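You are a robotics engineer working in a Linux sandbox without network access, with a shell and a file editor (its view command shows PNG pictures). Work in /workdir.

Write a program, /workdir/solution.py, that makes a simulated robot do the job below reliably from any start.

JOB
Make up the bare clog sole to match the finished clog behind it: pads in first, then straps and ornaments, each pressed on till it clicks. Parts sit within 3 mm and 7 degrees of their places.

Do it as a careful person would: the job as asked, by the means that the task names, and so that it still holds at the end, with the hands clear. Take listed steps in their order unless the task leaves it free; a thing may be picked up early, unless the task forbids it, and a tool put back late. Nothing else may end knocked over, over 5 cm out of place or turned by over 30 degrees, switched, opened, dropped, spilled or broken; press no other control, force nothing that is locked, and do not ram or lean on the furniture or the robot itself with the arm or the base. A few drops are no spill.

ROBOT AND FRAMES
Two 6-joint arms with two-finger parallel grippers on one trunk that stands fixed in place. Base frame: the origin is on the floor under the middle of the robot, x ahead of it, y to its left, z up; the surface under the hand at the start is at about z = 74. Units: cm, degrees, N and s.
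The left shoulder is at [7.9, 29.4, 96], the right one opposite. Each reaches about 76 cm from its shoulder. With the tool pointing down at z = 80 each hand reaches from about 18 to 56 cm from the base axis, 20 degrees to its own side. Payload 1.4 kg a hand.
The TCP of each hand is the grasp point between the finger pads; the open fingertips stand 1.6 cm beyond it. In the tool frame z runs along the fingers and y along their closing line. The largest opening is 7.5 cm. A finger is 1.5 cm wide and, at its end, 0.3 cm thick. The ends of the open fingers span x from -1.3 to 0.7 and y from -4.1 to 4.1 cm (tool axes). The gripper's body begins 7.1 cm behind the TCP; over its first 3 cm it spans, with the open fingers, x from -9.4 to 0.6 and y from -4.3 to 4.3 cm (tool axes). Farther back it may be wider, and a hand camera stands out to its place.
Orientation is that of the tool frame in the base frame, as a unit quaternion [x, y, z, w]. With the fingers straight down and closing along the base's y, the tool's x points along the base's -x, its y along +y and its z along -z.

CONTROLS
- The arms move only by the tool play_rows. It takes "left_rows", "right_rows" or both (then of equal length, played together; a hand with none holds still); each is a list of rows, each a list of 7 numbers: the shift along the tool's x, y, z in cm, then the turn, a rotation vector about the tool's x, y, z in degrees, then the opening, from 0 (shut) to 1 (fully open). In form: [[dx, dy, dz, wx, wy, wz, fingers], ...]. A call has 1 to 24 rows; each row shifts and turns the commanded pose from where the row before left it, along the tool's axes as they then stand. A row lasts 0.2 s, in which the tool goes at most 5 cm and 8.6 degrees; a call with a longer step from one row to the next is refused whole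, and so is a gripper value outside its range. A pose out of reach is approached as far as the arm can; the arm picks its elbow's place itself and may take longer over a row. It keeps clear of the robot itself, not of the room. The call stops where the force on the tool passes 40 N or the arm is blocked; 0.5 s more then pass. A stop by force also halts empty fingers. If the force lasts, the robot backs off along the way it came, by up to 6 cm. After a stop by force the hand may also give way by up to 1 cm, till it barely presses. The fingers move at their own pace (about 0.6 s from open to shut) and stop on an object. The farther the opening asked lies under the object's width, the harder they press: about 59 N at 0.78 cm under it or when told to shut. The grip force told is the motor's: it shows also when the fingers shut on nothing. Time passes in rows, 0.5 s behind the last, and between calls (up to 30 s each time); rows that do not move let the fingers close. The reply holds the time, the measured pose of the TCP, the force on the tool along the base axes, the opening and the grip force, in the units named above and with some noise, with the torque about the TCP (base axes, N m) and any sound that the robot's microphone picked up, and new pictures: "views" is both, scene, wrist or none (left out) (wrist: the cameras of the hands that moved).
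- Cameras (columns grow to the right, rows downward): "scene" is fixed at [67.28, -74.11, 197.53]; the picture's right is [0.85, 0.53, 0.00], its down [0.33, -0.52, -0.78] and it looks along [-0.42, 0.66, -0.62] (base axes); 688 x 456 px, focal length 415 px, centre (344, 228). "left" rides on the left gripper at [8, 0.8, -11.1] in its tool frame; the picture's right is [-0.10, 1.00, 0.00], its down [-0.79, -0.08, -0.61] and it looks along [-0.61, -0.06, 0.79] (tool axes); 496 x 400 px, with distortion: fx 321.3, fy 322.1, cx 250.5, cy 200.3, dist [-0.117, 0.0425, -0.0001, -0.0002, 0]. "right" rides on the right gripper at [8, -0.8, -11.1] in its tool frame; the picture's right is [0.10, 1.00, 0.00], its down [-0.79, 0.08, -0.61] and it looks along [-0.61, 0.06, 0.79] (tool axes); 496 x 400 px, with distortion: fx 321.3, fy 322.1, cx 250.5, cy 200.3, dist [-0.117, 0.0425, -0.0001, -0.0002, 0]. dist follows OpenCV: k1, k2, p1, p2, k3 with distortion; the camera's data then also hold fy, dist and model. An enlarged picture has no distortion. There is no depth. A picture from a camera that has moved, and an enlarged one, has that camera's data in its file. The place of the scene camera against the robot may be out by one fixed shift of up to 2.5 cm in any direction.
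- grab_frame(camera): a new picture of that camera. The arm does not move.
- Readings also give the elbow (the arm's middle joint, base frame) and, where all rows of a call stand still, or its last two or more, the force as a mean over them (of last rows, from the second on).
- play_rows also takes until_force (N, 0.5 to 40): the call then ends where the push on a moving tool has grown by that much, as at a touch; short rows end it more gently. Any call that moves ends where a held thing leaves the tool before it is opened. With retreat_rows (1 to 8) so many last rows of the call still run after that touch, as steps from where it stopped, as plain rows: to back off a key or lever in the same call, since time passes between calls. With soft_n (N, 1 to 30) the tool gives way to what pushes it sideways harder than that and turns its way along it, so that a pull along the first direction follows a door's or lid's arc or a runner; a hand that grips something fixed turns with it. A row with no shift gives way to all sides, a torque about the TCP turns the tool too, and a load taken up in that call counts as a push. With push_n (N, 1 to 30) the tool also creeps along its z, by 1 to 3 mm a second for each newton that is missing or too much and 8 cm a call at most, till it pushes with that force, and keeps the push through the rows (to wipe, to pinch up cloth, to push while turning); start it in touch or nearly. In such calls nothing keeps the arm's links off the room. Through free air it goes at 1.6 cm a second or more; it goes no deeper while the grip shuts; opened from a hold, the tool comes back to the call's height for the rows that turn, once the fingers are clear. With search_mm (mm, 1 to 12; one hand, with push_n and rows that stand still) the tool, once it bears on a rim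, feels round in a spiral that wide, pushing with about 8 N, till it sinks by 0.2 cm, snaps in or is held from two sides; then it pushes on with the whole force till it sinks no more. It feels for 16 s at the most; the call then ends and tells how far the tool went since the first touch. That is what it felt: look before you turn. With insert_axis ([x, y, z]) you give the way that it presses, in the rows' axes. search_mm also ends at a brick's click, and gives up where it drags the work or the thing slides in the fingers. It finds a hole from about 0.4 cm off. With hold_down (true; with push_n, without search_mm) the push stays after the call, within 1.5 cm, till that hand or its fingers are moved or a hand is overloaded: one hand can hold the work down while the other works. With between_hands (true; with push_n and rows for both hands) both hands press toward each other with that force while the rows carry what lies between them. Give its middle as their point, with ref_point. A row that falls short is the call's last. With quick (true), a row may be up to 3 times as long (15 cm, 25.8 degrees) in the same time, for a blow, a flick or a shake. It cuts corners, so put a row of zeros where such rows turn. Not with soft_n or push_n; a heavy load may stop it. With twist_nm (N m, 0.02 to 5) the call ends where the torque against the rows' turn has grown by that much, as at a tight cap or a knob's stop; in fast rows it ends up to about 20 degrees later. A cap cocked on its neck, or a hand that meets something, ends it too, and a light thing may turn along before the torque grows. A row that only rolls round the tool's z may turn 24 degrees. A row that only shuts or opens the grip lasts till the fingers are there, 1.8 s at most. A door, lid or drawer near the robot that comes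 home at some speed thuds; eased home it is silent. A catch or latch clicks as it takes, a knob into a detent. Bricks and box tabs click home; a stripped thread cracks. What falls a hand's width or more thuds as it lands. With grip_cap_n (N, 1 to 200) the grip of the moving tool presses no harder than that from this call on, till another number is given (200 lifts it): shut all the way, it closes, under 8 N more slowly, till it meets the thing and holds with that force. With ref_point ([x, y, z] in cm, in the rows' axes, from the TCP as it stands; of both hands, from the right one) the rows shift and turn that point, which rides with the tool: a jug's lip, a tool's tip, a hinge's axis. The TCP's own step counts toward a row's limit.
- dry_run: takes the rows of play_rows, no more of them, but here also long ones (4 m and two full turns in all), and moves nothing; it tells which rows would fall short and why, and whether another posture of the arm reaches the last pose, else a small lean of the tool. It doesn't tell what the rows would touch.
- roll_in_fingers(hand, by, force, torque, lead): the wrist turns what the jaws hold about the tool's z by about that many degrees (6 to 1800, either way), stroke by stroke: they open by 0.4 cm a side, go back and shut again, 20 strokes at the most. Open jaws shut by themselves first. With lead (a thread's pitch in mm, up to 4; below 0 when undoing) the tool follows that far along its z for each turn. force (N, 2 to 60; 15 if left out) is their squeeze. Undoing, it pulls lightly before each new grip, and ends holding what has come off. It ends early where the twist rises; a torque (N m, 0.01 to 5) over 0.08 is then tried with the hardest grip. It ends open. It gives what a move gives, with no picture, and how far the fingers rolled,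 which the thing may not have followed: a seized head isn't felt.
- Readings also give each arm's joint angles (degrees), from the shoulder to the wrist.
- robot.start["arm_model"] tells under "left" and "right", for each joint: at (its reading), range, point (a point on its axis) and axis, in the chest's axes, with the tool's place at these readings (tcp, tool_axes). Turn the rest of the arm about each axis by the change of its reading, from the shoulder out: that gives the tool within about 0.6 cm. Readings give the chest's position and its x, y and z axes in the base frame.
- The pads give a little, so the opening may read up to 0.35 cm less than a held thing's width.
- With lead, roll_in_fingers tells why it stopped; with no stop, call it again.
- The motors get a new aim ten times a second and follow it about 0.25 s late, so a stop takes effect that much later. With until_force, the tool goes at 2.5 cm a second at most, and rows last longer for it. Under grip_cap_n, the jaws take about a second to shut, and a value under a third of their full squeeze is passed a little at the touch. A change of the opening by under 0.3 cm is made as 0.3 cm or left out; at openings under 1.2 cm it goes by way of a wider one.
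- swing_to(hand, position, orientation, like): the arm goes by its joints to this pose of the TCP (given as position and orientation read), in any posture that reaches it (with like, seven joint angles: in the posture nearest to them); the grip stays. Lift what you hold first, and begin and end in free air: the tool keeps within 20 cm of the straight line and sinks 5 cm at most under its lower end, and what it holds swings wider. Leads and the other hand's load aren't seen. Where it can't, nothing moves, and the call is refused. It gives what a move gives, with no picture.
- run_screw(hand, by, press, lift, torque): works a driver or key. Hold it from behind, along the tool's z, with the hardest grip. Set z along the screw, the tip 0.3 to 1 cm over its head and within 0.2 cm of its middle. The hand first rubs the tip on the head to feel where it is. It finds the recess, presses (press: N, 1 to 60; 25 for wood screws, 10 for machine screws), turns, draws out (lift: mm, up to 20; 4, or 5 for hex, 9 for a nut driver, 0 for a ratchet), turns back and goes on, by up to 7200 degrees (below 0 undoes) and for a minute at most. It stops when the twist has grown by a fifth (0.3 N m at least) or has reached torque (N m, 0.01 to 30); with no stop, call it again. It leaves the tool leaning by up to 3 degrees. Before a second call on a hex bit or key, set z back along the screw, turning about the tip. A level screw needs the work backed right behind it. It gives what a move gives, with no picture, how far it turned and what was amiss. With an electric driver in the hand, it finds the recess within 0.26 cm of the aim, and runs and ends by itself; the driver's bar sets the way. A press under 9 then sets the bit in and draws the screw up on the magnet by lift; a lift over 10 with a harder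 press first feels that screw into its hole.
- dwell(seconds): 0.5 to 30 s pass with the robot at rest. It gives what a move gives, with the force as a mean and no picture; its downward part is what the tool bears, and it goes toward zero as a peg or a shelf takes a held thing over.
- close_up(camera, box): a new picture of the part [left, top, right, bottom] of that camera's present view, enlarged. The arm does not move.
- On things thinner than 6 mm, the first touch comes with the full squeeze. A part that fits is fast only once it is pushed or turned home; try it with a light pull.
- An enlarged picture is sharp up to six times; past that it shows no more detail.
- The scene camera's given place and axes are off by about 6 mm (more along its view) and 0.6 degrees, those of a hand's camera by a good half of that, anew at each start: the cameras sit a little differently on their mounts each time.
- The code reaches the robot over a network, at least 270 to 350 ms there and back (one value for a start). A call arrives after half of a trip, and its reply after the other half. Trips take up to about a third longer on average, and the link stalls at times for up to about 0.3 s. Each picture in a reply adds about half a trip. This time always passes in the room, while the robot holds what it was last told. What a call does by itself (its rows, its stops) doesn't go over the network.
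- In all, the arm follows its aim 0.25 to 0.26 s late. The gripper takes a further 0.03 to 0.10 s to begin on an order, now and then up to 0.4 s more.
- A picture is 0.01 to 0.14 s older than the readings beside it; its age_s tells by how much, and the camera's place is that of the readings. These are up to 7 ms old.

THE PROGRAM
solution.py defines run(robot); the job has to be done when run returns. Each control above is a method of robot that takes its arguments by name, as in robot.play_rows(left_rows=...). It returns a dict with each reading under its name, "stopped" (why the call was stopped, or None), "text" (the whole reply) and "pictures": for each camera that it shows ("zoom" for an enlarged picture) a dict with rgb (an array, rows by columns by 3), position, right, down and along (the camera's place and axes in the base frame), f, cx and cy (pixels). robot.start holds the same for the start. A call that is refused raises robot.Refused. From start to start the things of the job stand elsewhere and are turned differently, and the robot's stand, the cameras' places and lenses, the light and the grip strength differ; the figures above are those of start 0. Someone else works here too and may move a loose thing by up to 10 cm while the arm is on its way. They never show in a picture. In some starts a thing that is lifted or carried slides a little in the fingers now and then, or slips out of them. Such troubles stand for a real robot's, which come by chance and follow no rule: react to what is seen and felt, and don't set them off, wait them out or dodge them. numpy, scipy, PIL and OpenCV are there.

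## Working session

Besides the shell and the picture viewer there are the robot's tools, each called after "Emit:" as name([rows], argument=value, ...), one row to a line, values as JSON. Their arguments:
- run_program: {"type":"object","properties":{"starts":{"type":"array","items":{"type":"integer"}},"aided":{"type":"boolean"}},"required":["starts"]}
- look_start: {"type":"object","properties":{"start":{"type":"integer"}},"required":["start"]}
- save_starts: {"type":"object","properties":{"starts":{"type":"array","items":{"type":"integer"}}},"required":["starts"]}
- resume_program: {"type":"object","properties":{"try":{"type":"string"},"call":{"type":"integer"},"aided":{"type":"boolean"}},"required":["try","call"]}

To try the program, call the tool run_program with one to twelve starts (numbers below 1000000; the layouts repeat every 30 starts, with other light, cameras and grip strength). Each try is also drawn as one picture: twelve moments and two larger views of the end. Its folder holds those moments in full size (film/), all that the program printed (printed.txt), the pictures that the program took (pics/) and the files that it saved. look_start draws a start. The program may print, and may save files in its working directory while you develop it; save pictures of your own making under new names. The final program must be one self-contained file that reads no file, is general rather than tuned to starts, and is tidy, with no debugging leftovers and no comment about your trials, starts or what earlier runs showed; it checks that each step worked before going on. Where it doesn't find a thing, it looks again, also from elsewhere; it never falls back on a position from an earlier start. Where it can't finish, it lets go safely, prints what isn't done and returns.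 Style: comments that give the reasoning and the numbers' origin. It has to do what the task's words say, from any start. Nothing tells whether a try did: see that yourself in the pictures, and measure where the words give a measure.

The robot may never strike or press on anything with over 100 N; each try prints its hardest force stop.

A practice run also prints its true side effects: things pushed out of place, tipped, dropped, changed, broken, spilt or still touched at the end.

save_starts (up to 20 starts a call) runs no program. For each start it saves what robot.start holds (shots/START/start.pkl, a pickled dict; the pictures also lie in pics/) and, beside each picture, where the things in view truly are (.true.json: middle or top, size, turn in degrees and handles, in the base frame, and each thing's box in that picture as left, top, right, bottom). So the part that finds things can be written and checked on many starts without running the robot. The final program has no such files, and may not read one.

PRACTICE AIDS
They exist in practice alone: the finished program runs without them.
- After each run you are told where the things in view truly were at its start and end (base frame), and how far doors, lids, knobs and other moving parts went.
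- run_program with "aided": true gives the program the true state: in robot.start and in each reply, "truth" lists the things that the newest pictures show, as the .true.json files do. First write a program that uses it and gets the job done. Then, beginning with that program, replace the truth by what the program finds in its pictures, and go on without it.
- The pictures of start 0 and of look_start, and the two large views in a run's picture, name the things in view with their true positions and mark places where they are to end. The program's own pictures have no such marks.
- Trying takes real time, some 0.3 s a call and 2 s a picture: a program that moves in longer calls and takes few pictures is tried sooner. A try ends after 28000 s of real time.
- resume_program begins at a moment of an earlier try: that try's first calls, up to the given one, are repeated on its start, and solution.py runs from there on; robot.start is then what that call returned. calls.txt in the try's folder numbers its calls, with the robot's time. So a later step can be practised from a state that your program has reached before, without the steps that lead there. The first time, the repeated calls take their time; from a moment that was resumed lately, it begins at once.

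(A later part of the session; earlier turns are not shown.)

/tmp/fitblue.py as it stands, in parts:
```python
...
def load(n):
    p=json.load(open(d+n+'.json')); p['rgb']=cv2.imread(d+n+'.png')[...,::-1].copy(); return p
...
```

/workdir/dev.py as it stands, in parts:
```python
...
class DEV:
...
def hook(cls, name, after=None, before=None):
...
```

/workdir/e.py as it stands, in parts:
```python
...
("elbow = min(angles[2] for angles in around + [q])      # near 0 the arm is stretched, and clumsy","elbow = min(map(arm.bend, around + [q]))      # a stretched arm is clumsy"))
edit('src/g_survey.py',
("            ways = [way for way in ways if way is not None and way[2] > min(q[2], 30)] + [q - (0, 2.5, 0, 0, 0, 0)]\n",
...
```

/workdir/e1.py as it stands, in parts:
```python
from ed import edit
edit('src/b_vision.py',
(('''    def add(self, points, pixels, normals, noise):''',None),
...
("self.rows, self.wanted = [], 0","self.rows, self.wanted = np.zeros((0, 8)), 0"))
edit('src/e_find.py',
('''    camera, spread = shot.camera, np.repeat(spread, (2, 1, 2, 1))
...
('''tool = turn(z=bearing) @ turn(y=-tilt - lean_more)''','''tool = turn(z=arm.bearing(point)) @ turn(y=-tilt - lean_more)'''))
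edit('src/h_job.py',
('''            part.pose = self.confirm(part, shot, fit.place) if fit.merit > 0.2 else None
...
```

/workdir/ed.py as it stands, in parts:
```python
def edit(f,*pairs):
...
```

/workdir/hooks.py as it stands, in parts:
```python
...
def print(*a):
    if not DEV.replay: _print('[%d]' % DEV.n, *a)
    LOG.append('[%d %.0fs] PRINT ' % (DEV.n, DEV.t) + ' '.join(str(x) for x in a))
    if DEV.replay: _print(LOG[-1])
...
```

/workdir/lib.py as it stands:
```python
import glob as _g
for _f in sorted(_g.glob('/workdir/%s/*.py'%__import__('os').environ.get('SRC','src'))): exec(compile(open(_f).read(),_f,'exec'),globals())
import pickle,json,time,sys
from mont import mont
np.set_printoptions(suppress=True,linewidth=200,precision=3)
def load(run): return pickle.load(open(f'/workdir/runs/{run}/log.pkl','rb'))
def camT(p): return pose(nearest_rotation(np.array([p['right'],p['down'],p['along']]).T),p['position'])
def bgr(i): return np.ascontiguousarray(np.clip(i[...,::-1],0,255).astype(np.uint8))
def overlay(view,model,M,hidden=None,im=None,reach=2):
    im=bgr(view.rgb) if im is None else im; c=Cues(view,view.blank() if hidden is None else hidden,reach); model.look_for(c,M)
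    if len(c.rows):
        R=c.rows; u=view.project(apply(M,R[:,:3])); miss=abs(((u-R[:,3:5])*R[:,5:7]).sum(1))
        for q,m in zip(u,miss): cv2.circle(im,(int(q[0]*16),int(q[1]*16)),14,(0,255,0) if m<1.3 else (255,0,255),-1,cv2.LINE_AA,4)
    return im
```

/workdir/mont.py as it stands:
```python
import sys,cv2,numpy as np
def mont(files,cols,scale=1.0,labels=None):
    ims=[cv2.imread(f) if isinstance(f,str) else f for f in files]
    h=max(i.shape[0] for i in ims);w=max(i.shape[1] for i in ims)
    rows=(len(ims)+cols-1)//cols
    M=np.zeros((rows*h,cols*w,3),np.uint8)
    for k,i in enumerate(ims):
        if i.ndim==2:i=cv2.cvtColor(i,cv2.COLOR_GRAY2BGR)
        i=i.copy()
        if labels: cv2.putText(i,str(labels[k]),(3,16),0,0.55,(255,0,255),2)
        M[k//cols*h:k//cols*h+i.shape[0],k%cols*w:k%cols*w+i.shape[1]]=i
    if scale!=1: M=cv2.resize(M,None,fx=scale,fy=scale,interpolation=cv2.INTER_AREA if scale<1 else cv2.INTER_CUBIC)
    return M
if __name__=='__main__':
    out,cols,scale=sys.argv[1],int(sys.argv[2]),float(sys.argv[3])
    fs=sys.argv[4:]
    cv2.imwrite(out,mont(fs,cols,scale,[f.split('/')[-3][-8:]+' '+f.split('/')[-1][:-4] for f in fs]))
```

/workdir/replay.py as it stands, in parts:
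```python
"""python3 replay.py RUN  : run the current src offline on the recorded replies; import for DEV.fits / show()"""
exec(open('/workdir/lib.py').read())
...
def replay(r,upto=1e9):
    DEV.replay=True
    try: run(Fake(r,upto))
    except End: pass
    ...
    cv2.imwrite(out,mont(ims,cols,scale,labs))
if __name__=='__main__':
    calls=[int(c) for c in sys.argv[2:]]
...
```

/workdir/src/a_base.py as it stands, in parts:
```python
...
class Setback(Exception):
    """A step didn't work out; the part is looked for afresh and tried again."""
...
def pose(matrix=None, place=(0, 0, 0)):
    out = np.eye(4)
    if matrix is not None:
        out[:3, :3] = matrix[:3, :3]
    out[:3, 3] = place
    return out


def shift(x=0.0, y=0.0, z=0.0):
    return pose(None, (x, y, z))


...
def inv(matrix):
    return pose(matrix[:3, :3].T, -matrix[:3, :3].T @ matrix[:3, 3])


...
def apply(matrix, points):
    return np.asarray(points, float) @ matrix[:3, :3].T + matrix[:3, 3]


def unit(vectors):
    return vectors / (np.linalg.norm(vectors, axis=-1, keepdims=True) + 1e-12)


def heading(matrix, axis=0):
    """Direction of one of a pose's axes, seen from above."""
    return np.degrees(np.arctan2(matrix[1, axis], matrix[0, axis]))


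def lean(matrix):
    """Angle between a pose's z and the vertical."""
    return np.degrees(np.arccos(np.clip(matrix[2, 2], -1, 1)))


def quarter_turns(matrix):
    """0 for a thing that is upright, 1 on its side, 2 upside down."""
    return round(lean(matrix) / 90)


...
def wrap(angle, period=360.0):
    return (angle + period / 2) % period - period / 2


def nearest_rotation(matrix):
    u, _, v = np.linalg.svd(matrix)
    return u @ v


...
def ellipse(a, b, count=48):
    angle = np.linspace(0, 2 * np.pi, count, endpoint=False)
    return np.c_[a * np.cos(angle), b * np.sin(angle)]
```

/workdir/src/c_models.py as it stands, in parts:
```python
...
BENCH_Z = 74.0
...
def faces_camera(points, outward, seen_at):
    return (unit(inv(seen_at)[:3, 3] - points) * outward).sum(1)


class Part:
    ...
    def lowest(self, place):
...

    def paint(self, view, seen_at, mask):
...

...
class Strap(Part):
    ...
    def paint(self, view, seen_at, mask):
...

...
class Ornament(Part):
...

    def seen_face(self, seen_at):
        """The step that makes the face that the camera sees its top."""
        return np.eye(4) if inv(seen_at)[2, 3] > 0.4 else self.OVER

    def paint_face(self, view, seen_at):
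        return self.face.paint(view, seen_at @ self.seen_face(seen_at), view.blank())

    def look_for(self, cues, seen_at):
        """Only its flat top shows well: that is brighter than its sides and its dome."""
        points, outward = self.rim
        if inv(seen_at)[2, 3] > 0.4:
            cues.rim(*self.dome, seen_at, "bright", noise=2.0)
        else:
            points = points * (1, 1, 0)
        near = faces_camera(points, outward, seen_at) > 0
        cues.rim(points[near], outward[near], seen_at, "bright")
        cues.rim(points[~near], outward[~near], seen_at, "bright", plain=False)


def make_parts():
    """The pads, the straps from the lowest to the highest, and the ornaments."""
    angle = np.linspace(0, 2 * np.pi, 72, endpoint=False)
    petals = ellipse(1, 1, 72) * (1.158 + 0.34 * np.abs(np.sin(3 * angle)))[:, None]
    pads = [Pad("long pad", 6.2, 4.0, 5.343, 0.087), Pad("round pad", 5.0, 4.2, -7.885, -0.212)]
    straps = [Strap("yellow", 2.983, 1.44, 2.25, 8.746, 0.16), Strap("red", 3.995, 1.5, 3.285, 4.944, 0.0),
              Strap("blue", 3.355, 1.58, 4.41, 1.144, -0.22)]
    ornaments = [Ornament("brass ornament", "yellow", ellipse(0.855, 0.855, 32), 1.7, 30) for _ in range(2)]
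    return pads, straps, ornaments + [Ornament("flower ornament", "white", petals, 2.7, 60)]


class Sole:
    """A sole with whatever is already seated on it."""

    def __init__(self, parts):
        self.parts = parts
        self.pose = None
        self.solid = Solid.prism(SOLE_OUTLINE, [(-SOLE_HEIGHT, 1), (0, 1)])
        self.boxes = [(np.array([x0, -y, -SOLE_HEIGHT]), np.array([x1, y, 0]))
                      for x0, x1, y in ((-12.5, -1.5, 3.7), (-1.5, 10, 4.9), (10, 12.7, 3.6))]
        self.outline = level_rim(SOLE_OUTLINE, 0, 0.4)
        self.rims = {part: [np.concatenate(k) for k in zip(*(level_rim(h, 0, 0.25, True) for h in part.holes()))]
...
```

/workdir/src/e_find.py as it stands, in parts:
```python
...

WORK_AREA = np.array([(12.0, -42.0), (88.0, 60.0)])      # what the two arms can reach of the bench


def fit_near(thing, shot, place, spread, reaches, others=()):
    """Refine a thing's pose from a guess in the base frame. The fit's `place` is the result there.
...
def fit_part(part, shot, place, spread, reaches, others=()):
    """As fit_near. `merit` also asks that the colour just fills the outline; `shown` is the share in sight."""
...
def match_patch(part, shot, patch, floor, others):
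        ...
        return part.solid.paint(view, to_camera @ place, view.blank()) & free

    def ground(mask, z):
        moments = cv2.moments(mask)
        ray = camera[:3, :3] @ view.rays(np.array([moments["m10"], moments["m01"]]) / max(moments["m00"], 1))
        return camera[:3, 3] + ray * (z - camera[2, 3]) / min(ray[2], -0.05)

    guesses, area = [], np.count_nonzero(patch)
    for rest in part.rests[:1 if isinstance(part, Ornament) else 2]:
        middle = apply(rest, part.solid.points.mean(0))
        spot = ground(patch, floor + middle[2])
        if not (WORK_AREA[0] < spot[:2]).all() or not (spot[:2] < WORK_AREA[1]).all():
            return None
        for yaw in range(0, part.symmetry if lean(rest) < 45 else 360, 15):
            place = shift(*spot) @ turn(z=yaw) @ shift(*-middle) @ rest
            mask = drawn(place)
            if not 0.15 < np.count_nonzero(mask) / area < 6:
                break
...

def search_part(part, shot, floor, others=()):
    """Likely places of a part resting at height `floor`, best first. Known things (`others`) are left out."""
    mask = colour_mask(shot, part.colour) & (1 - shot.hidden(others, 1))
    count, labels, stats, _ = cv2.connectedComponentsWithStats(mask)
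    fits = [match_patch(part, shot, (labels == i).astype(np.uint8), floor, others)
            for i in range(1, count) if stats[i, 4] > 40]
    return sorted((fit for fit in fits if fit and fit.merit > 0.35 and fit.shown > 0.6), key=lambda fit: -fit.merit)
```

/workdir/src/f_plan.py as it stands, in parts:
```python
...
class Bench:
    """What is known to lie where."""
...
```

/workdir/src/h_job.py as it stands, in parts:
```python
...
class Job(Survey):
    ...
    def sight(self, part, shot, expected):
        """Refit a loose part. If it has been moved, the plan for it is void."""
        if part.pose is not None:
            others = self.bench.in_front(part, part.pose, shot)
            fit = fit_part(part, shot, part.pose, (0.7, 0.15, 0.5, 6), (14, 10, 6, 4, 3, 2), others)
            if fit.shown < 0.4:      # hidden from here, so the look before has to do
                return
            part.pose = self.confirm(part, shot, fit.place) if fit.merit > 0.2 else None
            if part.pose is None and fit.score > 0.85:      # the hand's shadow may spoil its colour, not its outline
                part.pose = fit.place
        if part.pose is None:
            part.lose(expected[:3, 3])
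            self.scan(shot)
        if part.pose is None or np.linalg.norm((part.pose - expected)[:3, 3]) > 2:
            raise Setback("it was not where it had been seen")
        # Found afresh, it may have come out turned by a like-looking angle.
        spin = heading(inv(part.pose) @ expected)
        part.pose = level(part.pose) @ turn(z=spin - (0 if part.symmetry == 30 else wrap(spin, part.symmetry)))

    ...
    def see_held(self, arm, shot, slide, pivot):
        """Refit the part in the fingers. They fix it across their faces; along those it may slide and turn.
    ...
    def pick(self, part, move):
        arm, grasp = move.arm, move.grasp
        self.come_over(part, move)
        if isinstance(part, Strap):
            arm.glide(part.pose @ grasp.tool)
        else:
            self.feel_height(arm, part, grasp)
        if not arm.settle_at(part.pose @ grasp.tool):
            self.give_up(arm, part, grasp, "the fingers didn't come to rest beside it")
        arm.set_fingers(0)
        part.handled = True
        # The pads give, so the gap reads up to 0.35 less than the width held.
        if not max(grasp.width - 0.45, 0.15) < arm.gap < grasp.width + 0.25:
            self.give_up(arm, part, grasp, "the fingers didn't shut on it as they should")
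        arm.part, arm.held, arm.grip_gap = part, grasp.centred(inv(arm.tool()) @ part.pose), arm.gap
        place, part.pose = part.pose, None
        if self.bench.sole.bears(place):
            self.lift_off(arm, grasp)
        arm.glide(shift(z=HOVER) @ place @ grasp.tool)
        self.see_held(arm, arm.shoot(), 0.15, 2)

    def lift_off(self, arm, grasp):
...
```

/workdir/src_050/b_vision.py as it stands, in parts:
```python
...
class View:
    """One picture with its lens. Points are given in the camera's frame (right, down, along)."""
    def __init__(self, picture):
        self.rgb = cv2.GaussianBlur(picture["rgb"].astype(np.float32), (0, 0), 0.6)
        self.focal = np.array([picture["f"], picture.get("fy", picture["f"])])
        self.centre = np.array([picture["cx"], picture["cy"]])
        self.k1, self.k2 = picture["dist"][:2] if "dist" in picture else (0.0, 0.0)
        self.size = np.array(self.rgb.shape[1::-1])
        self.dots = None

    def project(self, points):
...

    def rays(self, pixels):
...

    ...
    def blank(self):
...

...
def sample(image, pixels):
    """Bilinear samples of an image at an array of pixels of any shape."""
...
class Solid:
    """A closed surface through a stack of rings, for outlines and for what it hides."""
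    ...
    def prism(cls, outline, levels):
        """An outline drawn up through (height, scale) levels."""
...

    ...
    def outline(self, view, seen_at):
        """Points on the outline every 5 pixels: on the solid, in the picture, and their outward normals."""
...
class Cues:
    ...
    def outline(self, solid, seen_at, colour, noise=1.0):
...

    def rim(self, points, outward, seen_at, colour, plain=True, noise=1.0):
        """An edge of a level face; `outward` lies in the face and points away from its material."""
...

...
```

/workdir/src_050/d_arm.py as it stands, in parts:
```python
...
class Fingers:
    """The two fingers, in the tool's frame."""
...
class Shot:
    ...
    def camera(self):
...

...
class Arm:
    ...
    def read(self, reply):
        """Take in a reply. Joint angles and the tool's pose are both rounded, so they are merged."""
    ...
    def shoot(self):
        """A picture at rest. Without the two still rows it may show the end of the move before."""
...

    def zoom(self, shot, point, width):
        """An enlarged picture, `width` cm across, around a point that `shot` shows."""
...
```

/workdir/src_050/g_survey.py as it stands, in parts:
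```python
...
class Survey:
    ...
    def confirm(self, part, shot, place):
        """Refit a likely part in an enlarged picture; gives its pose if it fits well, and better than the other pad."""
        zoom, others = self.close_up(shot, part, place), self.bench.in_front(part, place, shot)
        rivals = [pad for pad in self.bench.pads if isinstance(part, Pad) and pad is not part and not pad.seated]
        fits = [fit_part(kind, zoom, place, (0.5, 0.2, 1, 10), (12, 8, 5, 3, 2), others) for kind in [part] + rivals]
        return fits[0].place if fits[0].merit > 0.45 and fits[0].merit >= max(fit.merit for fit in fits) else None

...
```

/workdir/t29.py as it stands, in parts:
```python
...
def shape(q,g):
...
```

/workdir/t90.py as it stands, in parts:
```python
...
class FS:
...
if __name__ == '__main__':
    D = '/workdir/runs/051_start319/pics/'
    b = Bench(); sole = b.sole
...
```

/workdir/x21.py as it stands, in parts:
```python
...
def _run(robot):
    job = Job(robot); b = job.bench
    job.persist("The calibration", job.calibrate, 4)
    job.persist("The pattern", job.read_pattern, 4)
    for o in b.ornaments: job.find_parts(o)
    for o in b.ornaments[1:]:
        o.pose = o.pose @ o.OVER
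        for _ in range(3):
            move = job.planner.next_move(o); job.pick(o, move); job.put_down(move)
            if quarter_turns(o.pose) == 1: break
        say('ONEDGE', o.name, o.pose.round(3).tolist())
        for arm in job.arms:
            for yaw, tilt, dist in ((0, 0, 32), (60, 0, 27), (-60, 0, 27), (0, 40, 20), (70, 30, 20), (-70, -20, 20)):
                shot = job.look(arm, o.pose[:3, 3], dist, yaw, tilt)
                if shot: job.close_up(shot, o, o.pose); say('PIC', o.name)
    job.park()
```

View /tmp/m.png

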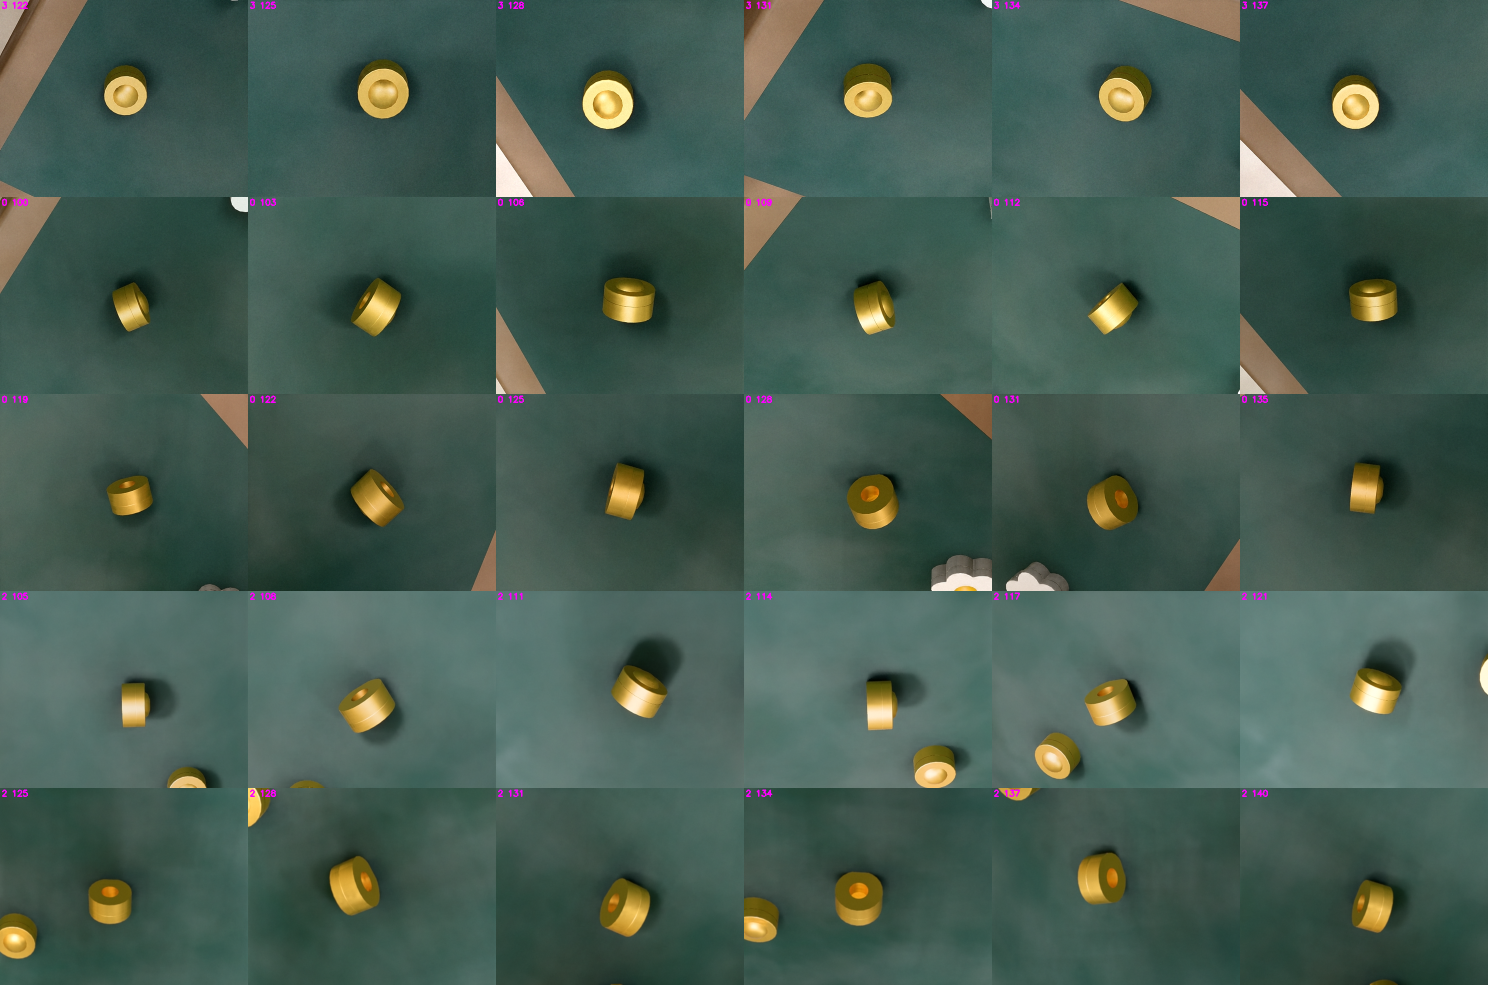

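```bash
cd /workdir; cp -r src src_053; cat > /tmp/e3.py <<'EOF'
import sys; sys.path.insert(0, '/workdir')
from ed import edit
edit('src/b_vision.py',
('''        self.size = np.array(self.rgb.shape[1::-1])
''', '''        self.size = np.array(self.rgb.shape[1::-1])
        self.up = np.array([picture[axis][2] for axis in ("right", "down", "along")])
'''))
s = open('/workdir/src/c_models.py').read()
a, b = s.index('    def seen_face(self'), s.index('def make_parts')
s = s[:a] + '''    def seen_face(self, seen_at):
        """The step that makes a top of the face that the camera sees."""
        return np.eye(4) if inv(seen_at)[2, 3] > 0.4 else self.OVER

    def on_edge(self, view, seen_at):
        return abs(view.up @ seen_at[:3, 2]) < 0.7

    def paint_face(self, view, seen_at):
        face = self.solid if self.on_edge(view, seen_at) else self.face
        return face.paint(view, seen_at @ self.seen_face(seen_at), view.blank())

    def look_for(self, cues, seen_at):
        """Lying flat, only its upper face shows well: that is brighter than its sides and its dome."""
        (points, outward), under = self.rim, self.seen_face(seen_at) is self.OVER
        points = points * (1, 1, not under)
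        near = faces_camera(points, outward, seen_at) > 0
        if self.on_edge(cues.view, seen_at):
            cues.outline(self.solid, seen_at, "bright")
            cues.rim(points[near], outward[near], seen_at, "bright", plain=False)
            return
        cues.rim(points[near], outward[near], seen_at, "bright")
        cues.rim(points[~near], outward[~near], seen_at, "bright", plain=False)
        if not under:
            cues.rim(*self.dome, seen_at, "bright", noise=2.0)

    def right_way_round(self, view, seen_at):
        """The step that puts its dome where the picture has it; none if its face is seen too much aslant.

        The face is plain between the socket's rim and the dome's. The contrast on the one is under 1.3
        times that on the other where it has its dome, and over 5 times where it has its socket.
        """
        def contrast(radius):
            inner, outer = (sample(view.rgb, view.project(apply(face, np.c_[ellipse(r, r), np.full(48, 0.8)])))
                            for r in (radius - 0.05, radius + 0.05))
            return np.median(np.linalg.norm(inner - outer, axis=1))

        face = seen_at @ self.seen_face(seen_at)
        if unit(inv(face)[:3, 3])[2] < 0.45:
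            return np.eye(4)
        return self.seen_face(seen_at) @ (self.OVER if contrast(self.SOCKET) > 2.5 * contrast(self.DOME) else np.eye(4))


''' + s[b:]
open('/workdir/src/c_models.py', 'w').write(s)
edit('src/e_find.py',
('''    for rest in part.rests[:1 if isinstance(part, Ornament) else 2]:
''', '''    for rest in part.rests[:2 if part.handled or isinstance(part, Strap) else 1]:
'''),
('''def search_part(''', '''def search_part('''))
open('/workdir/src/e_find.py', 'a').write('''def fit_any_way_up(ornament, zoom, place, others):
    """Fit an ornament near a place. If it has had a fall, it may stand on its edge or lie upside down."""
    places = [place] + [fit.place for fit in search_part(ornament, zoom, ornament.lowest(place), others)
                        if np.linalg.norm((fit.place - place)[:2, 3]) < 1.5]
    fit = max((fit_part(ornament, zoom, place, *CLOSE_FIT, others) for place in places), key=lambda fit: fit.merit)
    fit.place = fit.place @ ornament.right_way_round(zoom.view, fit.pose)
    return fit


''')
edit('src/e_find.py', ('''what the two arms can reach of the bench
''', '''what the two arms can reach of the bench
CLOSE_FIT = (0.5, 0.2, 1, 10), (12, 8, 5, 3, 2)          # spread and reaches for a found part in an enlarged picture
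'''))
edit('src/g_survey.py',
('''        fits = [fit_part(kind, zoom, place, (0.5, 0.2, 1, 10), (12, 8, 5, 3, 2), others) for kind in [part] + rivals]
''', '''        if isinstance(part, Ornament) and part.handled:
            fits = [fit_any_way_up(part, zoom, place, others)]
        else:
            fits = [fit_part(kind, zoom, place, *CLOSE_FIT, others) for kind in [part] + rivals]
'''))
edit('src/h_job.py',
('''            raise Setback("it was not where it had been seen")
        # Found afresh''', '''            raise Setback("it was not where it had been seen")
        if lean(inv(expected) @ part.pose) > 45:
            raise Setback("it lay another way round than it had seemed to")
        # Found afresh'''),
('''        self.see_held(arm, arm.shoot(), 0.15, 2)
''', '''        if move.kind == "seat" or not isinstance(part, Ornament):      # seen far aslant, its fit would only mislead
            self.see_held(arm, arm.shoot(), 0.15, 2)
'''))
EOF
python3 /tmp/e3.py; tail -22 src/e_find.py | cat -A | cut -c1-60 | tail -16
cat > t94.py <<'EOF'
# on-edge pictures: search + confirm against truth
from t90 import *
import re
class RS(FS):
    def __init__(s, p, side):
        p = {**p, 'rgb': cv2.imdecode(p['rgb'], 1)}; s.view = View(p); s.camera = camT(p); s.side = side
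    def hidden(s, others=(), margin=3):
        k = 1 if s.side == 'left' else -1
        mount = pose(nearest_rotation(np.transpose([[-0.10 * k, 1.00, 0.00], [-0.79, -0.08 * k, -0.61], [-0.61, -0.06 * k, 0.79]])), (8, .8 * k, -11.1))
        return cv2.dilate(Fingers(0.5).paint(s.view, inv(mount), s.view.blank()), np.ones((9, 9)))
b = Bench(); ims = []; labs = []
for run in sys.argv[1:]:
    R = pickle.load(open('runs/%s/replies.pkl' % run, 'rb')); L = open('runs/%s/log.txt' % run).read()
    for n, nm in re.findall(r'\[(\d+) \d+s\] PIC (\w+)', L):
        n = int(n); part = b.ornaments[2 if nm == 'flower' else 0]; part.handled = True
        side = R[n][1]['camera']; shot = RS(R[n - 1][2]['pictures'][side], side); zoom = RS(R[n][2]['pictures']['zoom'], side)
        mid = zoom.camera[:3, :3] @ zoom.view.rays(zoom.view.size / 2); mid = zoom.camera[:3, 3] + mid * (75 - zoom.camera[2, 3]) / mid[2]
        fits = [f for f in search_part(part, shot, BENCH_Z) if np.linalg.norm(f.place[:2, 3] - mid[:2]) < 2.3]
        if not fits: print(run, n, nm, 'NOT FOUND'); continue
        f = fit_any_way_up(part, zoom, fits[0].place, [])
        up = fit_part(part, zoom, shift(*apply(f.place, (0, 0, .4))[:2], BENCH_Z), *CLOSE_FIT)
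        print(run[-6:], n, nm, 'low %d %.2f' % (quarter_turns(fits[0].place), fits[0].merit), '| zoom %d %.2f %.2f' % (quarter_turns(f.place), f.score, f.merit), 'axis %4.0f' % heading(f.place, 2), 'cos %.2f' % unit(inv(f.pose)[:3, 3])[2], 'upright %.2f' % up.merit)
        ims.append(overlay(zoom.view, part, f.pose)[80:320, 120:380]); labs.append(n)
cv2.imwrite('/tmp/m.png', mont(ims, 10, .6, labs))
EOF
python3 t94.py 053_start0 053_start2 053_start3 > /tmp/t94.txt; cut -c1-100 /tmp/t94.txt
```

```text
    mask = colour_mask(shot, part.colour) & (1 - shot.hidden
    count, labels, stats, _ = cv2.connectedComponentsWithSta
    fits = [match_patch(part, shot, (labels == i).astype(np.
            for i in range(1, count) if stats[i, 4] > 40]$
    return sorted((fit for fit in fits if fit and fit.merit 
$
$
def fit_any_way_up(ornament, zoom, place, others):$
    """Fit an ornament near a place. If it has had a fall, i
    places = [place] + [fit.place for fit in search_part(orn
                        if np.linalg.norm((fit.place - place
    fit = max((fit_part(ornament, zoom, place, *CLOSE_FIT, o
    fit.place = fit.place @ ornament.right_way_round(zoom.vi
    return fit$
$
$
start0 100 brass low 1 0.59 | zoom 1 0.62 0.52 axis   58 cos 0.16 upright 0.21
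start0 103 brass low 1 0.58 | zoom 1 0.63 0.57 axis   59 cos -0.19 upright 0.21
start0 106 brass low 1 0.78 | zoom 1 0.74 0.68 axis -122 cos -0.34 upright 0.20
start0 109 brass low 1 0.79 | zoom 1 0.60 0.57 axis -114 cos -0.36 upright 0.18
start0 112 brass low 1 0.64 | zoom 1 0.69 0.59 axis   61 cos -0.09 upright 0.14
start0 115 brass low 1 0.84 | zoom 1 0.78 0.71 axis -121 cos -0.36 upright 0.21
start0 119 brass low 1 0.85 | zoom 1 0.74 0.68 axis -120 cos 0.34 upright 0.19
start0 122 brass low 1 0.75 | zoom 1 0.80 0.72 axis   61 cos -0.22 upright 0.19
start0 125 brass low 1 0.53 | zoom 1 0.72 0.61 axis -120 cos 0.10 upright 0.24
start0 128 brass low 0 0.41 | zoom 1 0.43 0.40 axis  178 cos 0.54 upright 0.24
start0 131 brass low 1 0.86 | zoom 1 0.65 0.60 axis   62 cos -0.58 upright 0.33
053_start0 135 brass NOT FOUND
start0 182 flower low 1 0.81 | zoom 1 0.76 0.70 axis  -61 cos -0.58 upright 0.10
start0 185 flower low 1 0.65 | zoom 1 0.75 0.68 axis  120 cos 0.30 upright 0.07
start0 188 flower low 1 0.70 | zoom 1 0.71 0.65 axis  119 cos 0.34 upright 0.06
start0 191 flower low 1 0.77 | zoom 1 0.80 0.76 axis  -60 cos -0.78 upright 0.04
start0 194 flower low 1 0.71 | zoom 1 0.75 0.68 axis  -59 cos 0.55 upright 0.06
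start0 198 flower low 1 0.68 | zoom 1 0.69 0.63 axis  -61 cos -0.32 upright 0.09
start0 202 flower low 1 0.45 | zoom 1 0.59 0.57 axis  120 cos -0.05 upright 0.05
start0 205 flower low 1 0.58 | zoom 1 0.73 0.56 axis  121 cos -0.30 upright 0.10
start0 208 flower low 1 0.62 | zoom 1 0.75 0.58 axis  -60 cos -0.28 upright 0.07
start0 211 flower low 1 0.43 | zoom 1 0.64 0.50 axis  -60 cos 0.05 upright 0.03
start0 214 flower low 1 0.63 | zoom 1 0.49 0.33 axis  121 cos -0.29 upright 0.05
start0 217 flower low 1 0.66 | zoom 1 0.77 0.58 axis  120 cos 0.33 upright 0.11
053_start2 105 brass NOT FOUND
start2 108 brass low 1 0.86 | zoom 1 0.67 0.64 axis   64 cos -0.32 upright 0.20
start2 111 brass low 1 0.71 | zoom 1 0.57 0.52 axis   65 cos 0.31 upright 0.27
start2 114 brass low 1 0.52 | zoom 1 0.57 0.49 axis -117 cos 0.05 upright 0.14
start2 117 brass low 1 0.85 | zoom 1 0.58 0.54 axis -115 cos 0.35 upright 0.25
start2 121 brass low 1 0.74 | zoom 1 0.79 0.67 axis -116 cos -0.33 upright 0.17
start2 125 brass low 0 0.50 | zoom 0 0.36 0.33 axis  114 cos 0.80 upright 0.26
start2 128 brass low 0 0.49 | zoom 0 0.32 0.28 axis -128 cos 0.88 upright 0.22
start2 131 brass low 0 0.49 | zoom 0 0.35 0.31 axis   98 cos 0.83 upright 0.37
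start2 134 brass low 1 0.83 | zoom 1 0.75 0.72 axis   60 cos 0.80 upright 0.24
start2 137 brass low 0 0.52 | zoom 1 0.73 0.67 axis   60 cos 0.58 upright 0.27
start2 140 brass low 0 0.53 | zoom 1 0.76 0.68 axis -120 cos 0.33 upright 0.18
start2 188 flower low 1 0.50 | zoom 1 0.43 0.36 axis   68 cos 0.15 upright 0.05
start2 191 flower low 1 0.57 | zoom 1 0.38 0.35 axis -113 cos 0.25 upright 0.10
start2 194 flower low 1 0.40 | zoom 1 0.19 0.11 axis   73 cos 0.37 upright 0.09
start2 197 flower low 1 0.53 | zoom 1 0.37 0.25 axis   66 cos 0.22 upright 0.05
start2 200 flower low 1 0.61 | zoom 1 0.47 0.39 axis -113 cos 0.16 upright 0.04
start2 204 flower low 1 0.45 | zoom 1 0.21 0.14 axis   66 cos 0.33 upright 0.06
start2 209 flower low 1 0.58 | zoom 1 0.23 0.20 axis   57 cos -0.47 upright 0.11
start2 212 flower low 1 0.52 | zoom 1 0.36 0.31 axis   65 cos -0.22 upright 0.09
start2 215 flower low 1 0.35 | zoom 1 0.37 0.32 axis -120 cos 0.16 upright 0.06
start2 218 flower low 1 0.37 | zoom 1 0.22 0.18 axis   36 cos 0.79 upright 0.10
start2 221 flower low 0 0.41 | zoom 0 0.24 0.20 axis   -6 cos 0.78 upright 0.10
start2 225 flower low 1 0.40 | zoom 1 0.49 0.40 axis   63 cos -0.10 upright 0.07
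start3 122 brass low 0 1.00 | zoom 0 0.32 0.31 axis  -68 cos 0.90 upright 0.28
start3 125 brass low 0 0.99 | zoom 0 0.46 0.44 axis   73 cos 0.96 upright 0.37
start3 128 brass low 0 0.99 | zoom 0 0.74 0.73 axis -116 cos 0.93 upright 0.57
start3 131 brass low 1 0.57 | zoom 1 0.36 0.32 axis  140 cos 0.64 upright 0.36
053_start3 134 brass NOT FOUND
start3 137 brass low 0 1.00 | zoom 0 0.52 0.51 axis -134 cos 0.92 upright 0.43
start3 141 brass low 0 0.90 | zoom 0 1.00 0.97 axis   49 cos 0.95 upright 0.97
start3 144 brass low 0 0.94 | zoom 0 1.00 0.96 axis   93 cos 0.94 upright 0.94
start3 147 brass low 0 0.93 | zoom 0 1.00 0.97 axis   29 cos 0.95 upright 0.92
start3 150 brass low 0 0.81 | zoom 0 0.93 0.90 axis    9 cos 0.62 upright 0.88
start3 153 brass low 1 0.47 | zoom 0 0.91 0.90 axis   20 cos 0.76 upright 0.85
start3 157 brass low 0 0.94 | zoom 0 1.00 0.97 axis   40 cos 0.95 upright 0.93
start3 204 flower low 1 0.65 | zoom 1 0.59 0.49 axis   91 cos 0.24 upright 0.12
start3 207 flower low 1 0.67 | zoom 1 0.68 0.62 axis  -87 cos 0.14 upright 0.07
start3 210 flower low 1 0.69 | zoom 1 0.42 0.36 axis  -89 cos -0.35 upright 0.12
start3 213 flower low 1 0.57 | zoom 1 0.48 0.40 axis  -90 cos -0.40 upright 0.13
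start3 216 flower low 1 0.43 | zoom 1 0.60 0.50 axis  -89 cos -0.06 upright 0.00
start3 219 flower low 1 0.70 | zoom 1 0.46 0.39 axis  -89 cos -0.29 upright 0.09
start3 223 flower low 1 0.60 | zoom 1 0.38 0.33 axis   86 cos -0.35 upright 0.12
start3 226 flower low 1 0.70 | zoom 1 0.46 0.42 axis  -91 cos 0.42 upright 0.14
053_start3 229 flower NOT FOUND
start3 232 flower low 1 0.69 | zoom 1 0.42 0.37 axis   88 cos -0.59 upright 0.09
start3 235 flower low 1 0.76 | zoom 1 0.41 0.38 axis   91 cos 0.63 upright 0.07
053_start3 238 flower NOT FOUND
```

```bash
cd /workdir; cat > t95.py <<'EOF'
exec(open('replay.py').read().split("if __name__")[0])
exec(open('x21.py').read())
import io, contextlib
OUT = []
def _cu(r, s, shot, part, place):
    OUT.append((run_, DEV.n, part.name, place, [(DEV.replies[n][2]['pictures'][k], x.camera, x.hidden(margin=0)) for x, n, k in ((shot, DEV.n - 1, shot.arm.side), (r, DEV.n, 'zoom'))])) if quarter_turns(place) == 1 and isinstance(part, Ornament) else 0
hook(Survey, 'close_up', _cu)
for run_ in sys.argv[1:]:
    DEV.replies = []
    with contextlib.redirect_stdout(io.StringIO()): replay(run_)
    print(run_, len(OUT))
pickle.dump(OUT, open('/tmp/edge.pkl', 'wb'))
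EOF
SRC=src_053 python3 t95.py 053_start0 053_start2 053_start3; cat > t96.py <<'EOF'
from lib import *
class RS:
    def __init__(s, p, cam, hid): s.view = View(p); s.camera = cam; s.h = hid
    def hidden(s, others=(), margin=3): return cv2.dilate(s.h, np.ones((2 * margin + 1,) * 2))
    def sight(s, frame=np.eye(4), others=()): return s.view, s.hidden(others), frame
b = Bench(); ims = []; labs = []; line = ''
for run, n, nm, place, (a, z) in pickle.load(open('/tmp/edge.pkl', 'rb')):
    part = b.ornaments[2 if nm[0] == 'f' else 0]; part.handled = True
    shot, zoom = RS(*a), RS(*z)
    fits = [f for f in search_part(part, shot, BENCH_Z) if np.linalg.norm((f.place - place)[:2, 3]) < 2.5]
    if not fits: t = '%s %d %s NOT FOUND' % (run[-1], n, nm[0]); ims.append(bgr(zoom.view.rgb)[80:320, 120:380])
    else:
        f = fit_any_way_up(part, zoom, fits[0].place, [])
        t = '%s %d %s L%d %.2f Z%d %.2f %.2f a%4.0f c%.1f' % (run[-1], n, nm[0], quarter_turns(fits[0].place), fits[0].merit, quarter_turns(f.place), f.score, f.merit, wrap(heading(f.place, 2) - heading(place, 2)), abs(unit(inv(f.pose)[:3, 3])[2]))
        ims.append(overlay(zoom.view, part, f.pose)[80:320, 120:380])
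    labs.append(run[-1] + ' %d' % n); line += t.ljust(46)
    if len(line) > 130: print(line); line = ''
print(line)
cv2.imwrite('/tmp/m.png', mont(ims, 10, .6, labs))
EOF
python3 t96.py
```

```text
[218 437s] PRINT 053_start0 24
[226 456s] PRINT 053_start2 48
[239 464s] PRINT 053_start3 72
0 100 b L1 0.69 Z1 0.65 0.57 a 180 c0.2       0 103 b L1 0.52 Z1 0.62 0.56 a   0 c0.2       0 106 b L1 0.80 Z1 0.75 0.68 a  -0 c0.3       
0 109 b L1 0.79 Z1 0.75 0.67 a 180 c0.3       0 112 b L1 0.61 Z1 0.72 0.62 a   0 c0.1       0 115 b L1 0.87 Z1 0.76 0.69 a  -0 c0.4       
0 119 b L1 0.85 Z1 0.74 0.68 a   0 c0.3       0 122 b L1 0.83 Z1 0.80 0.72 a-180 c0.2       0 125 b L1 0.60 Z1 0.72 0.61 a-180 c0.1       
0 128 b L1 0.88 Z1 0.76 0.73 a 180 c0.8       0 131 b L0 0.53 Z1 0.71 0.67 a-180 c0.6       0 135 b NOT FOUND                             
0 182 f L1 0.84 Z1 0.77 0.71 a-180 c0.6       0 185 f L1 0.63 Z1 0.76 0.69 a-180 c0.3       0 188 f L1 0.70 Z1 0.72 0.70 a  -1 c0.4       
0 191 f L1 0.81 Z1 0.79 0.75 a-180 c0.8       0 194 f L1 0.72 Z1 0.76 0.69 a-180 c0.5       0 198 f L1 0.68 Z1 0.76 0.69 a 180 c0.3       
0 202 f L1 0.42 Z1 0.63 0.61 a 179 c0.1       0 205 f L1 0.55 Z1 0.76 0.58 a-180 c0.3       0 208 f L1 0.63 Z1 0.76 0.59 a-180 c0.3       
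0 211 f L1 0.44 Z1 0.57 0.47 a  -2 c0.0       0 214 f L1 0.52 Z1 0.74 0.48 a   0 c0.3       0 217 f L1 0.66 Z1 0.75 0.56 a-180 c0.3       
2 105 b NOT FOUND                             2 108 b NOT FOUND                             2 111 b L1 0.72 Z1 0.70 0.63 a-179 c0.3       
2 114 b L1 0.59 Z1 0.63 0.55 a  -2 c0.1       2 117 b L0 0.50 Z1 0.77 0.70 a-179 c0.3       2 121 b L1 0.71 Z1 0.80 0.67 a-179 c0.4       
2 125 b L0 0.51 Z0 0.46 0.44 a-167 c0.8       2 128 b L0 0.50 Z1 0.74 0.68 a   1 c0.4       2 131 b L0 0.51 Z1 0.73 0.67 a-179 c0.4       
2 134 b L1 0.86 Z1 0.76 0.73 a-179 c0.8       2 137 b L0 0.54 Z1 0.74 0.69 a-179 c0.6       2 140 b L0 0.55 Z1 0.75 0.68 a   1 c0.3       
2 188 f L1 0.48 Z1 0.42 0.31 a   6 c0.1       2 191 f L1 0.57 Z1 0.40 0.36 a   3 c0.2       2 194 f L1 0.37 Z1 0.26 0.16 a-171 c0.4       
2 197 f L1 0.53 Z1 0.42 0.30 a   6 c0.2       2 200 f L1 0.57 Z1 0.51 0.43 a-176 c0.1       2 204 f L1 0.45 Z1 0.21 0.15 a   5 c0.3       
2 209 f L1 0.49 Z1 0.23 0.20 a 176 c0.5       2 212 f L1 0.54 Z1 0.32 0.28 a   5 c0.2       2 215 f L1 0.41 Z1 0.41 0.35 a-175 c0.1       
2 218 f L1 0.39 Z1 0.19 0.14 a   6 c0.8       2 221 f L0 0.40 Z0 0.25 0.21 a 122 c0.8       2 225 f L1 0.46 Z1 0.37 0.34 a-175 c0.1       
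3 122 b L0 0.95 Z0 1.00 0.96 a -71 c0.9       3 125 b L0 0.95 Z0 0.91 0.89 a-131 c0.9       3 128 b L0 0.92 Z0 1.00 0.95 a -60 c0.9       
3 131 b L0 0.93 Z0 0.90 0.85 a -54 c0.7       3 134 b L0 0.91 Z0 0.96 0.92 a -65 c0.8       3 137 b L0 0.95 Z0 1.00 0.95 a -59 c0.9       
3 141 b L0 0.90 Z0 1.00 0.98 a-125 c0.9       3 144 b L0 0.94 Z0 0.99 0.95 a -47 c0.9       3 147 b L0 0.93 Z0 0.99 0.96 a-161 c0.9       
3 150 b L0 0.77 Z0 0.93 0.87 a -27 c0.6       3 153 b L0 0.89 Z0 0.94 0.90 a 118 c0.8       3 157 b L0 0.94 Z0 0.97 0.94 a-170 c1.0       
3 204 f L1 0.54 Z1 0.48 0.39 a  -1 c0.2       3 207 f L1 0.46 Z1 0.59 0.53 a   1 c0.1       3 210 f L1 0.63 Z1 0.49 0.40 a 178 c0.4       
3 213 f L1 0.57 Z1 0.40 0.33 a-179 c0.4       3 216 f L1 0.42 Z1 0.54 0.44 a-180 c0.1       3 219 f L1 0.63 Z1 0.48 0.40 a  -2 c0.3       
3 223 f L1 0.59 Z1 0.42 0.36 a   2 c0.4       3 226 f L1 0.71 Z1 0.50 0.47 a-179 c0.4       3 229 f L1 0.36 Z1 0.62 0.53 a-179 c0.0       
3 232 f L1 0.62 Z1 0.39 0.34 a-178 c0.6       3 235 f L1 0.67 Z1 0.36 0.32 a-175 c0.6       3 238 f L1 0.38 Z1 0.60 0.51 a   1 c0.1       
```

View /tmp/m.png

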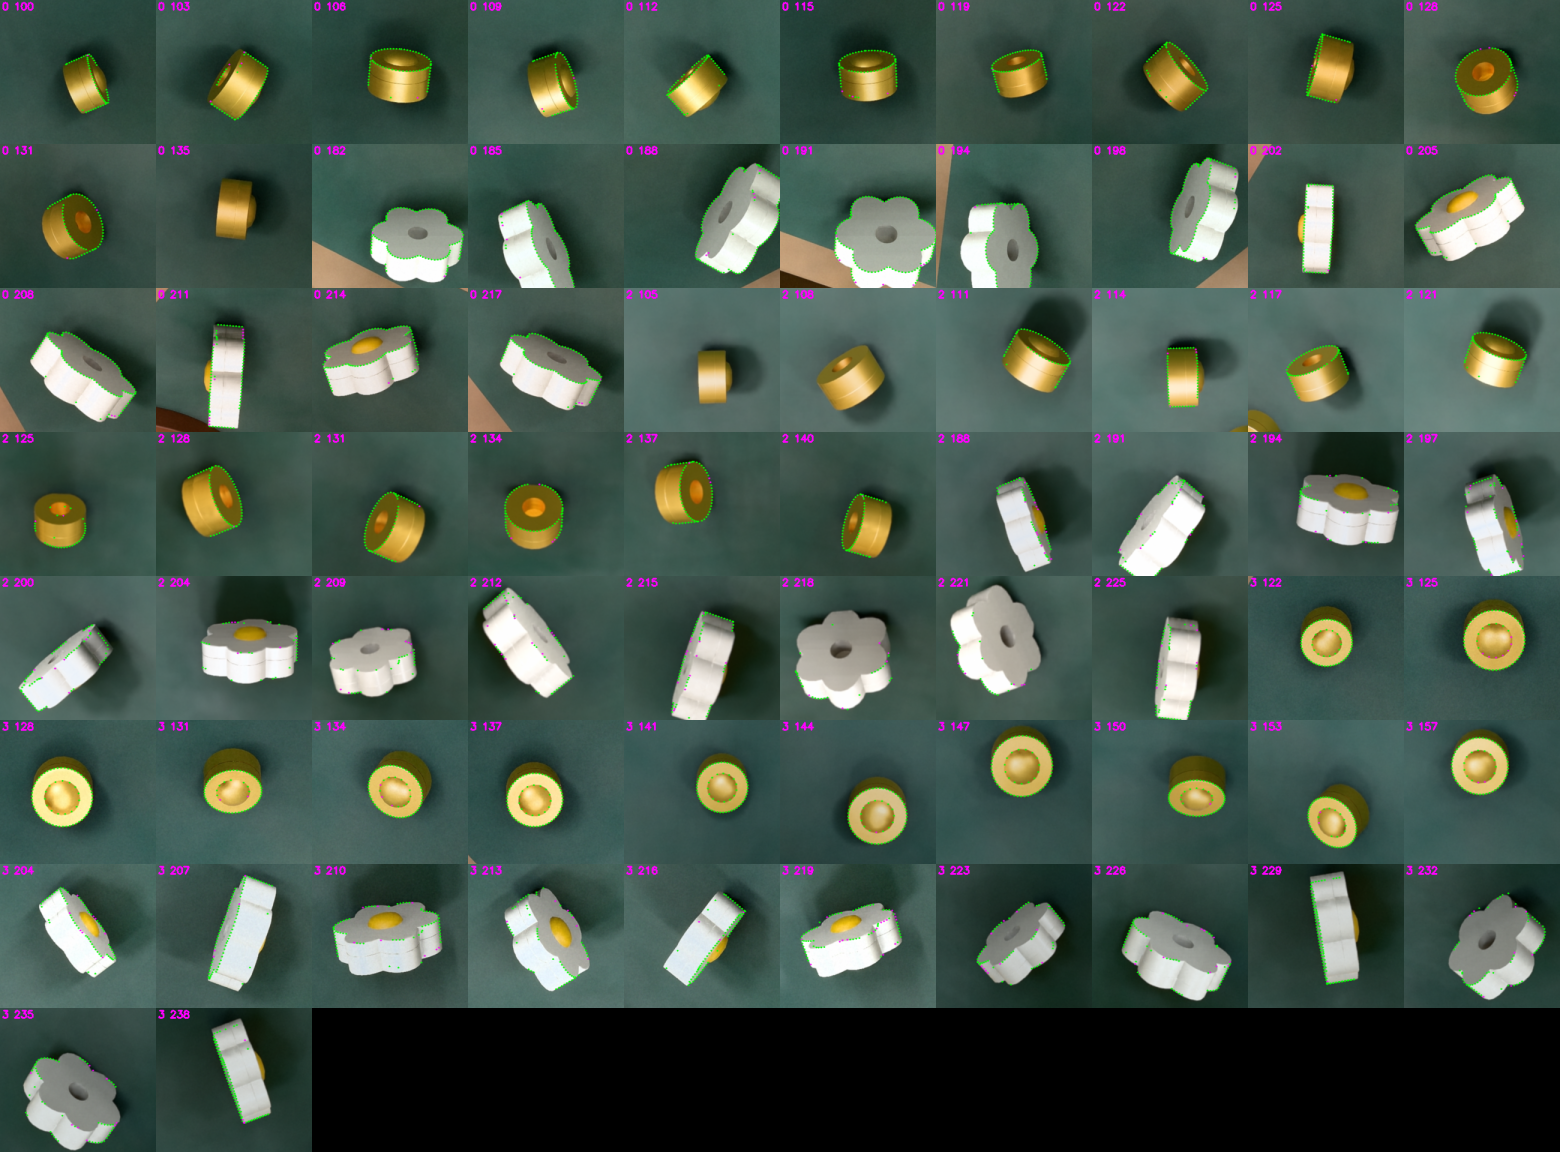

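```bash
cd /workdir; cat > t97.py <<'EOF'
exec(open('t96.py').read().split("b = Bench()")[0])
b = Bench()
class M:
    def __init__(s, edge, h): s.solid = Solid.prism(edge, [(0.4 - h / 2, 1), (0.4 + h / 2, 1)])
    def look_for(s, cues, T): cues.outline(s.solid, T, 'bright')
E = pickle.load(open('/tmp/edge.pkl', 'rb'))
for kind, runs in (('b', '02'), ('f', '0')):
    res = []
    for run, n, nm, place, (a, z) in E:
        if nm[0] != kind or run[-1] not in runs: continue
        part = b.ornaments[2 if kind == 'f' else 0]; part.handled = True
        shot, zoom = RS(*a), RS(*z)
        fits = [f for f in search_part(part, shot, BENCH_Z) if np.linalg.norm((f.place - place)[:2, 3]) < 2.5]
        if not fits: continue
        f = fit_any_way_up(part, zoom, fits[0].place, [])
        if quarter_turns(f.place) != 1: continue
        edge = part.solid.points[len(part.solid.points) // 4:len(part.solid.points) // 2, :2]
        res.append([fit_near(M(edge, h), zoom, f.place, (1, 1, 3, 5), (8, 5, 3, 2, 2)).score for h in np.arange(.75, 1.01, .025)])
    print(kind, len(res), np.mean(res, 0).round(2))
print(np.arange(.75, 1.01, .025))
EOF
python3 t97.py; grep -h -A12 '"brass ornament"' shots/0/pics/*scene.true.json 2>/dev/null | tr -d '\n ' | head -c 400;  grep -h -A12 '"flower ornament"' shots/0/pics/*scene.true.json 2>/dev/null | tr -d '\n ' | head -c 300; ls shots | head -3
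```

```text
b 20 [0.85 0.91 0.94 0.96 0.96 0.97 0.97 0.97 0.95 0.93 0.88]
f 12 [0.8  0.84 0.9  0.96 0.99 0.99 1.   0.99 0.93 0.88 0.82]
[0.75  0.775 0.8   0.825 0.85  0.875 0.9   0.925 0.95  0.975 1.   ]
{"time_s":0.0,"things":[{"name":"bareclogsole","centre":[45.8,13.5,75.7],"size":[25.0,9.5,3.4],"yaw":-10.0,"tilt":0,"foot_top_z":[74.0,77.4],"box":[397,329,464,381]},{"name":"roundclogpad","centre":[58.7,-0.8,74.4],"size":[5.0,4.2,0.8],"yaw":-137.0,"tilt":0,"foot_top_z":[74.0,74.8],"box":[440,402,457,416]},{"name":"longclogpad","centre":[46.4,-9.4,74.4],"size":[6.2,4.0,0.8],"yaw":-95.0,"tilt":0,"f{"time_s":0.0,"things":[{"name":"bareclogsole","centre":[45.8,13.5,75.7],"size":[25.0,9.5,3.4],"yaw":-10.0,"tilt":0,"foot_top_z":[74.0,77.4],"box":[397,329,464,381]},{"name":"roundclogpad","centre":[58.7,-0.8,74.4],"size":[5.0,4.2,0.8],"yaw":-137.0,"tilt":0,"foot_top_z":[74.0,74.8],"box":[440,402,450
1
10
```

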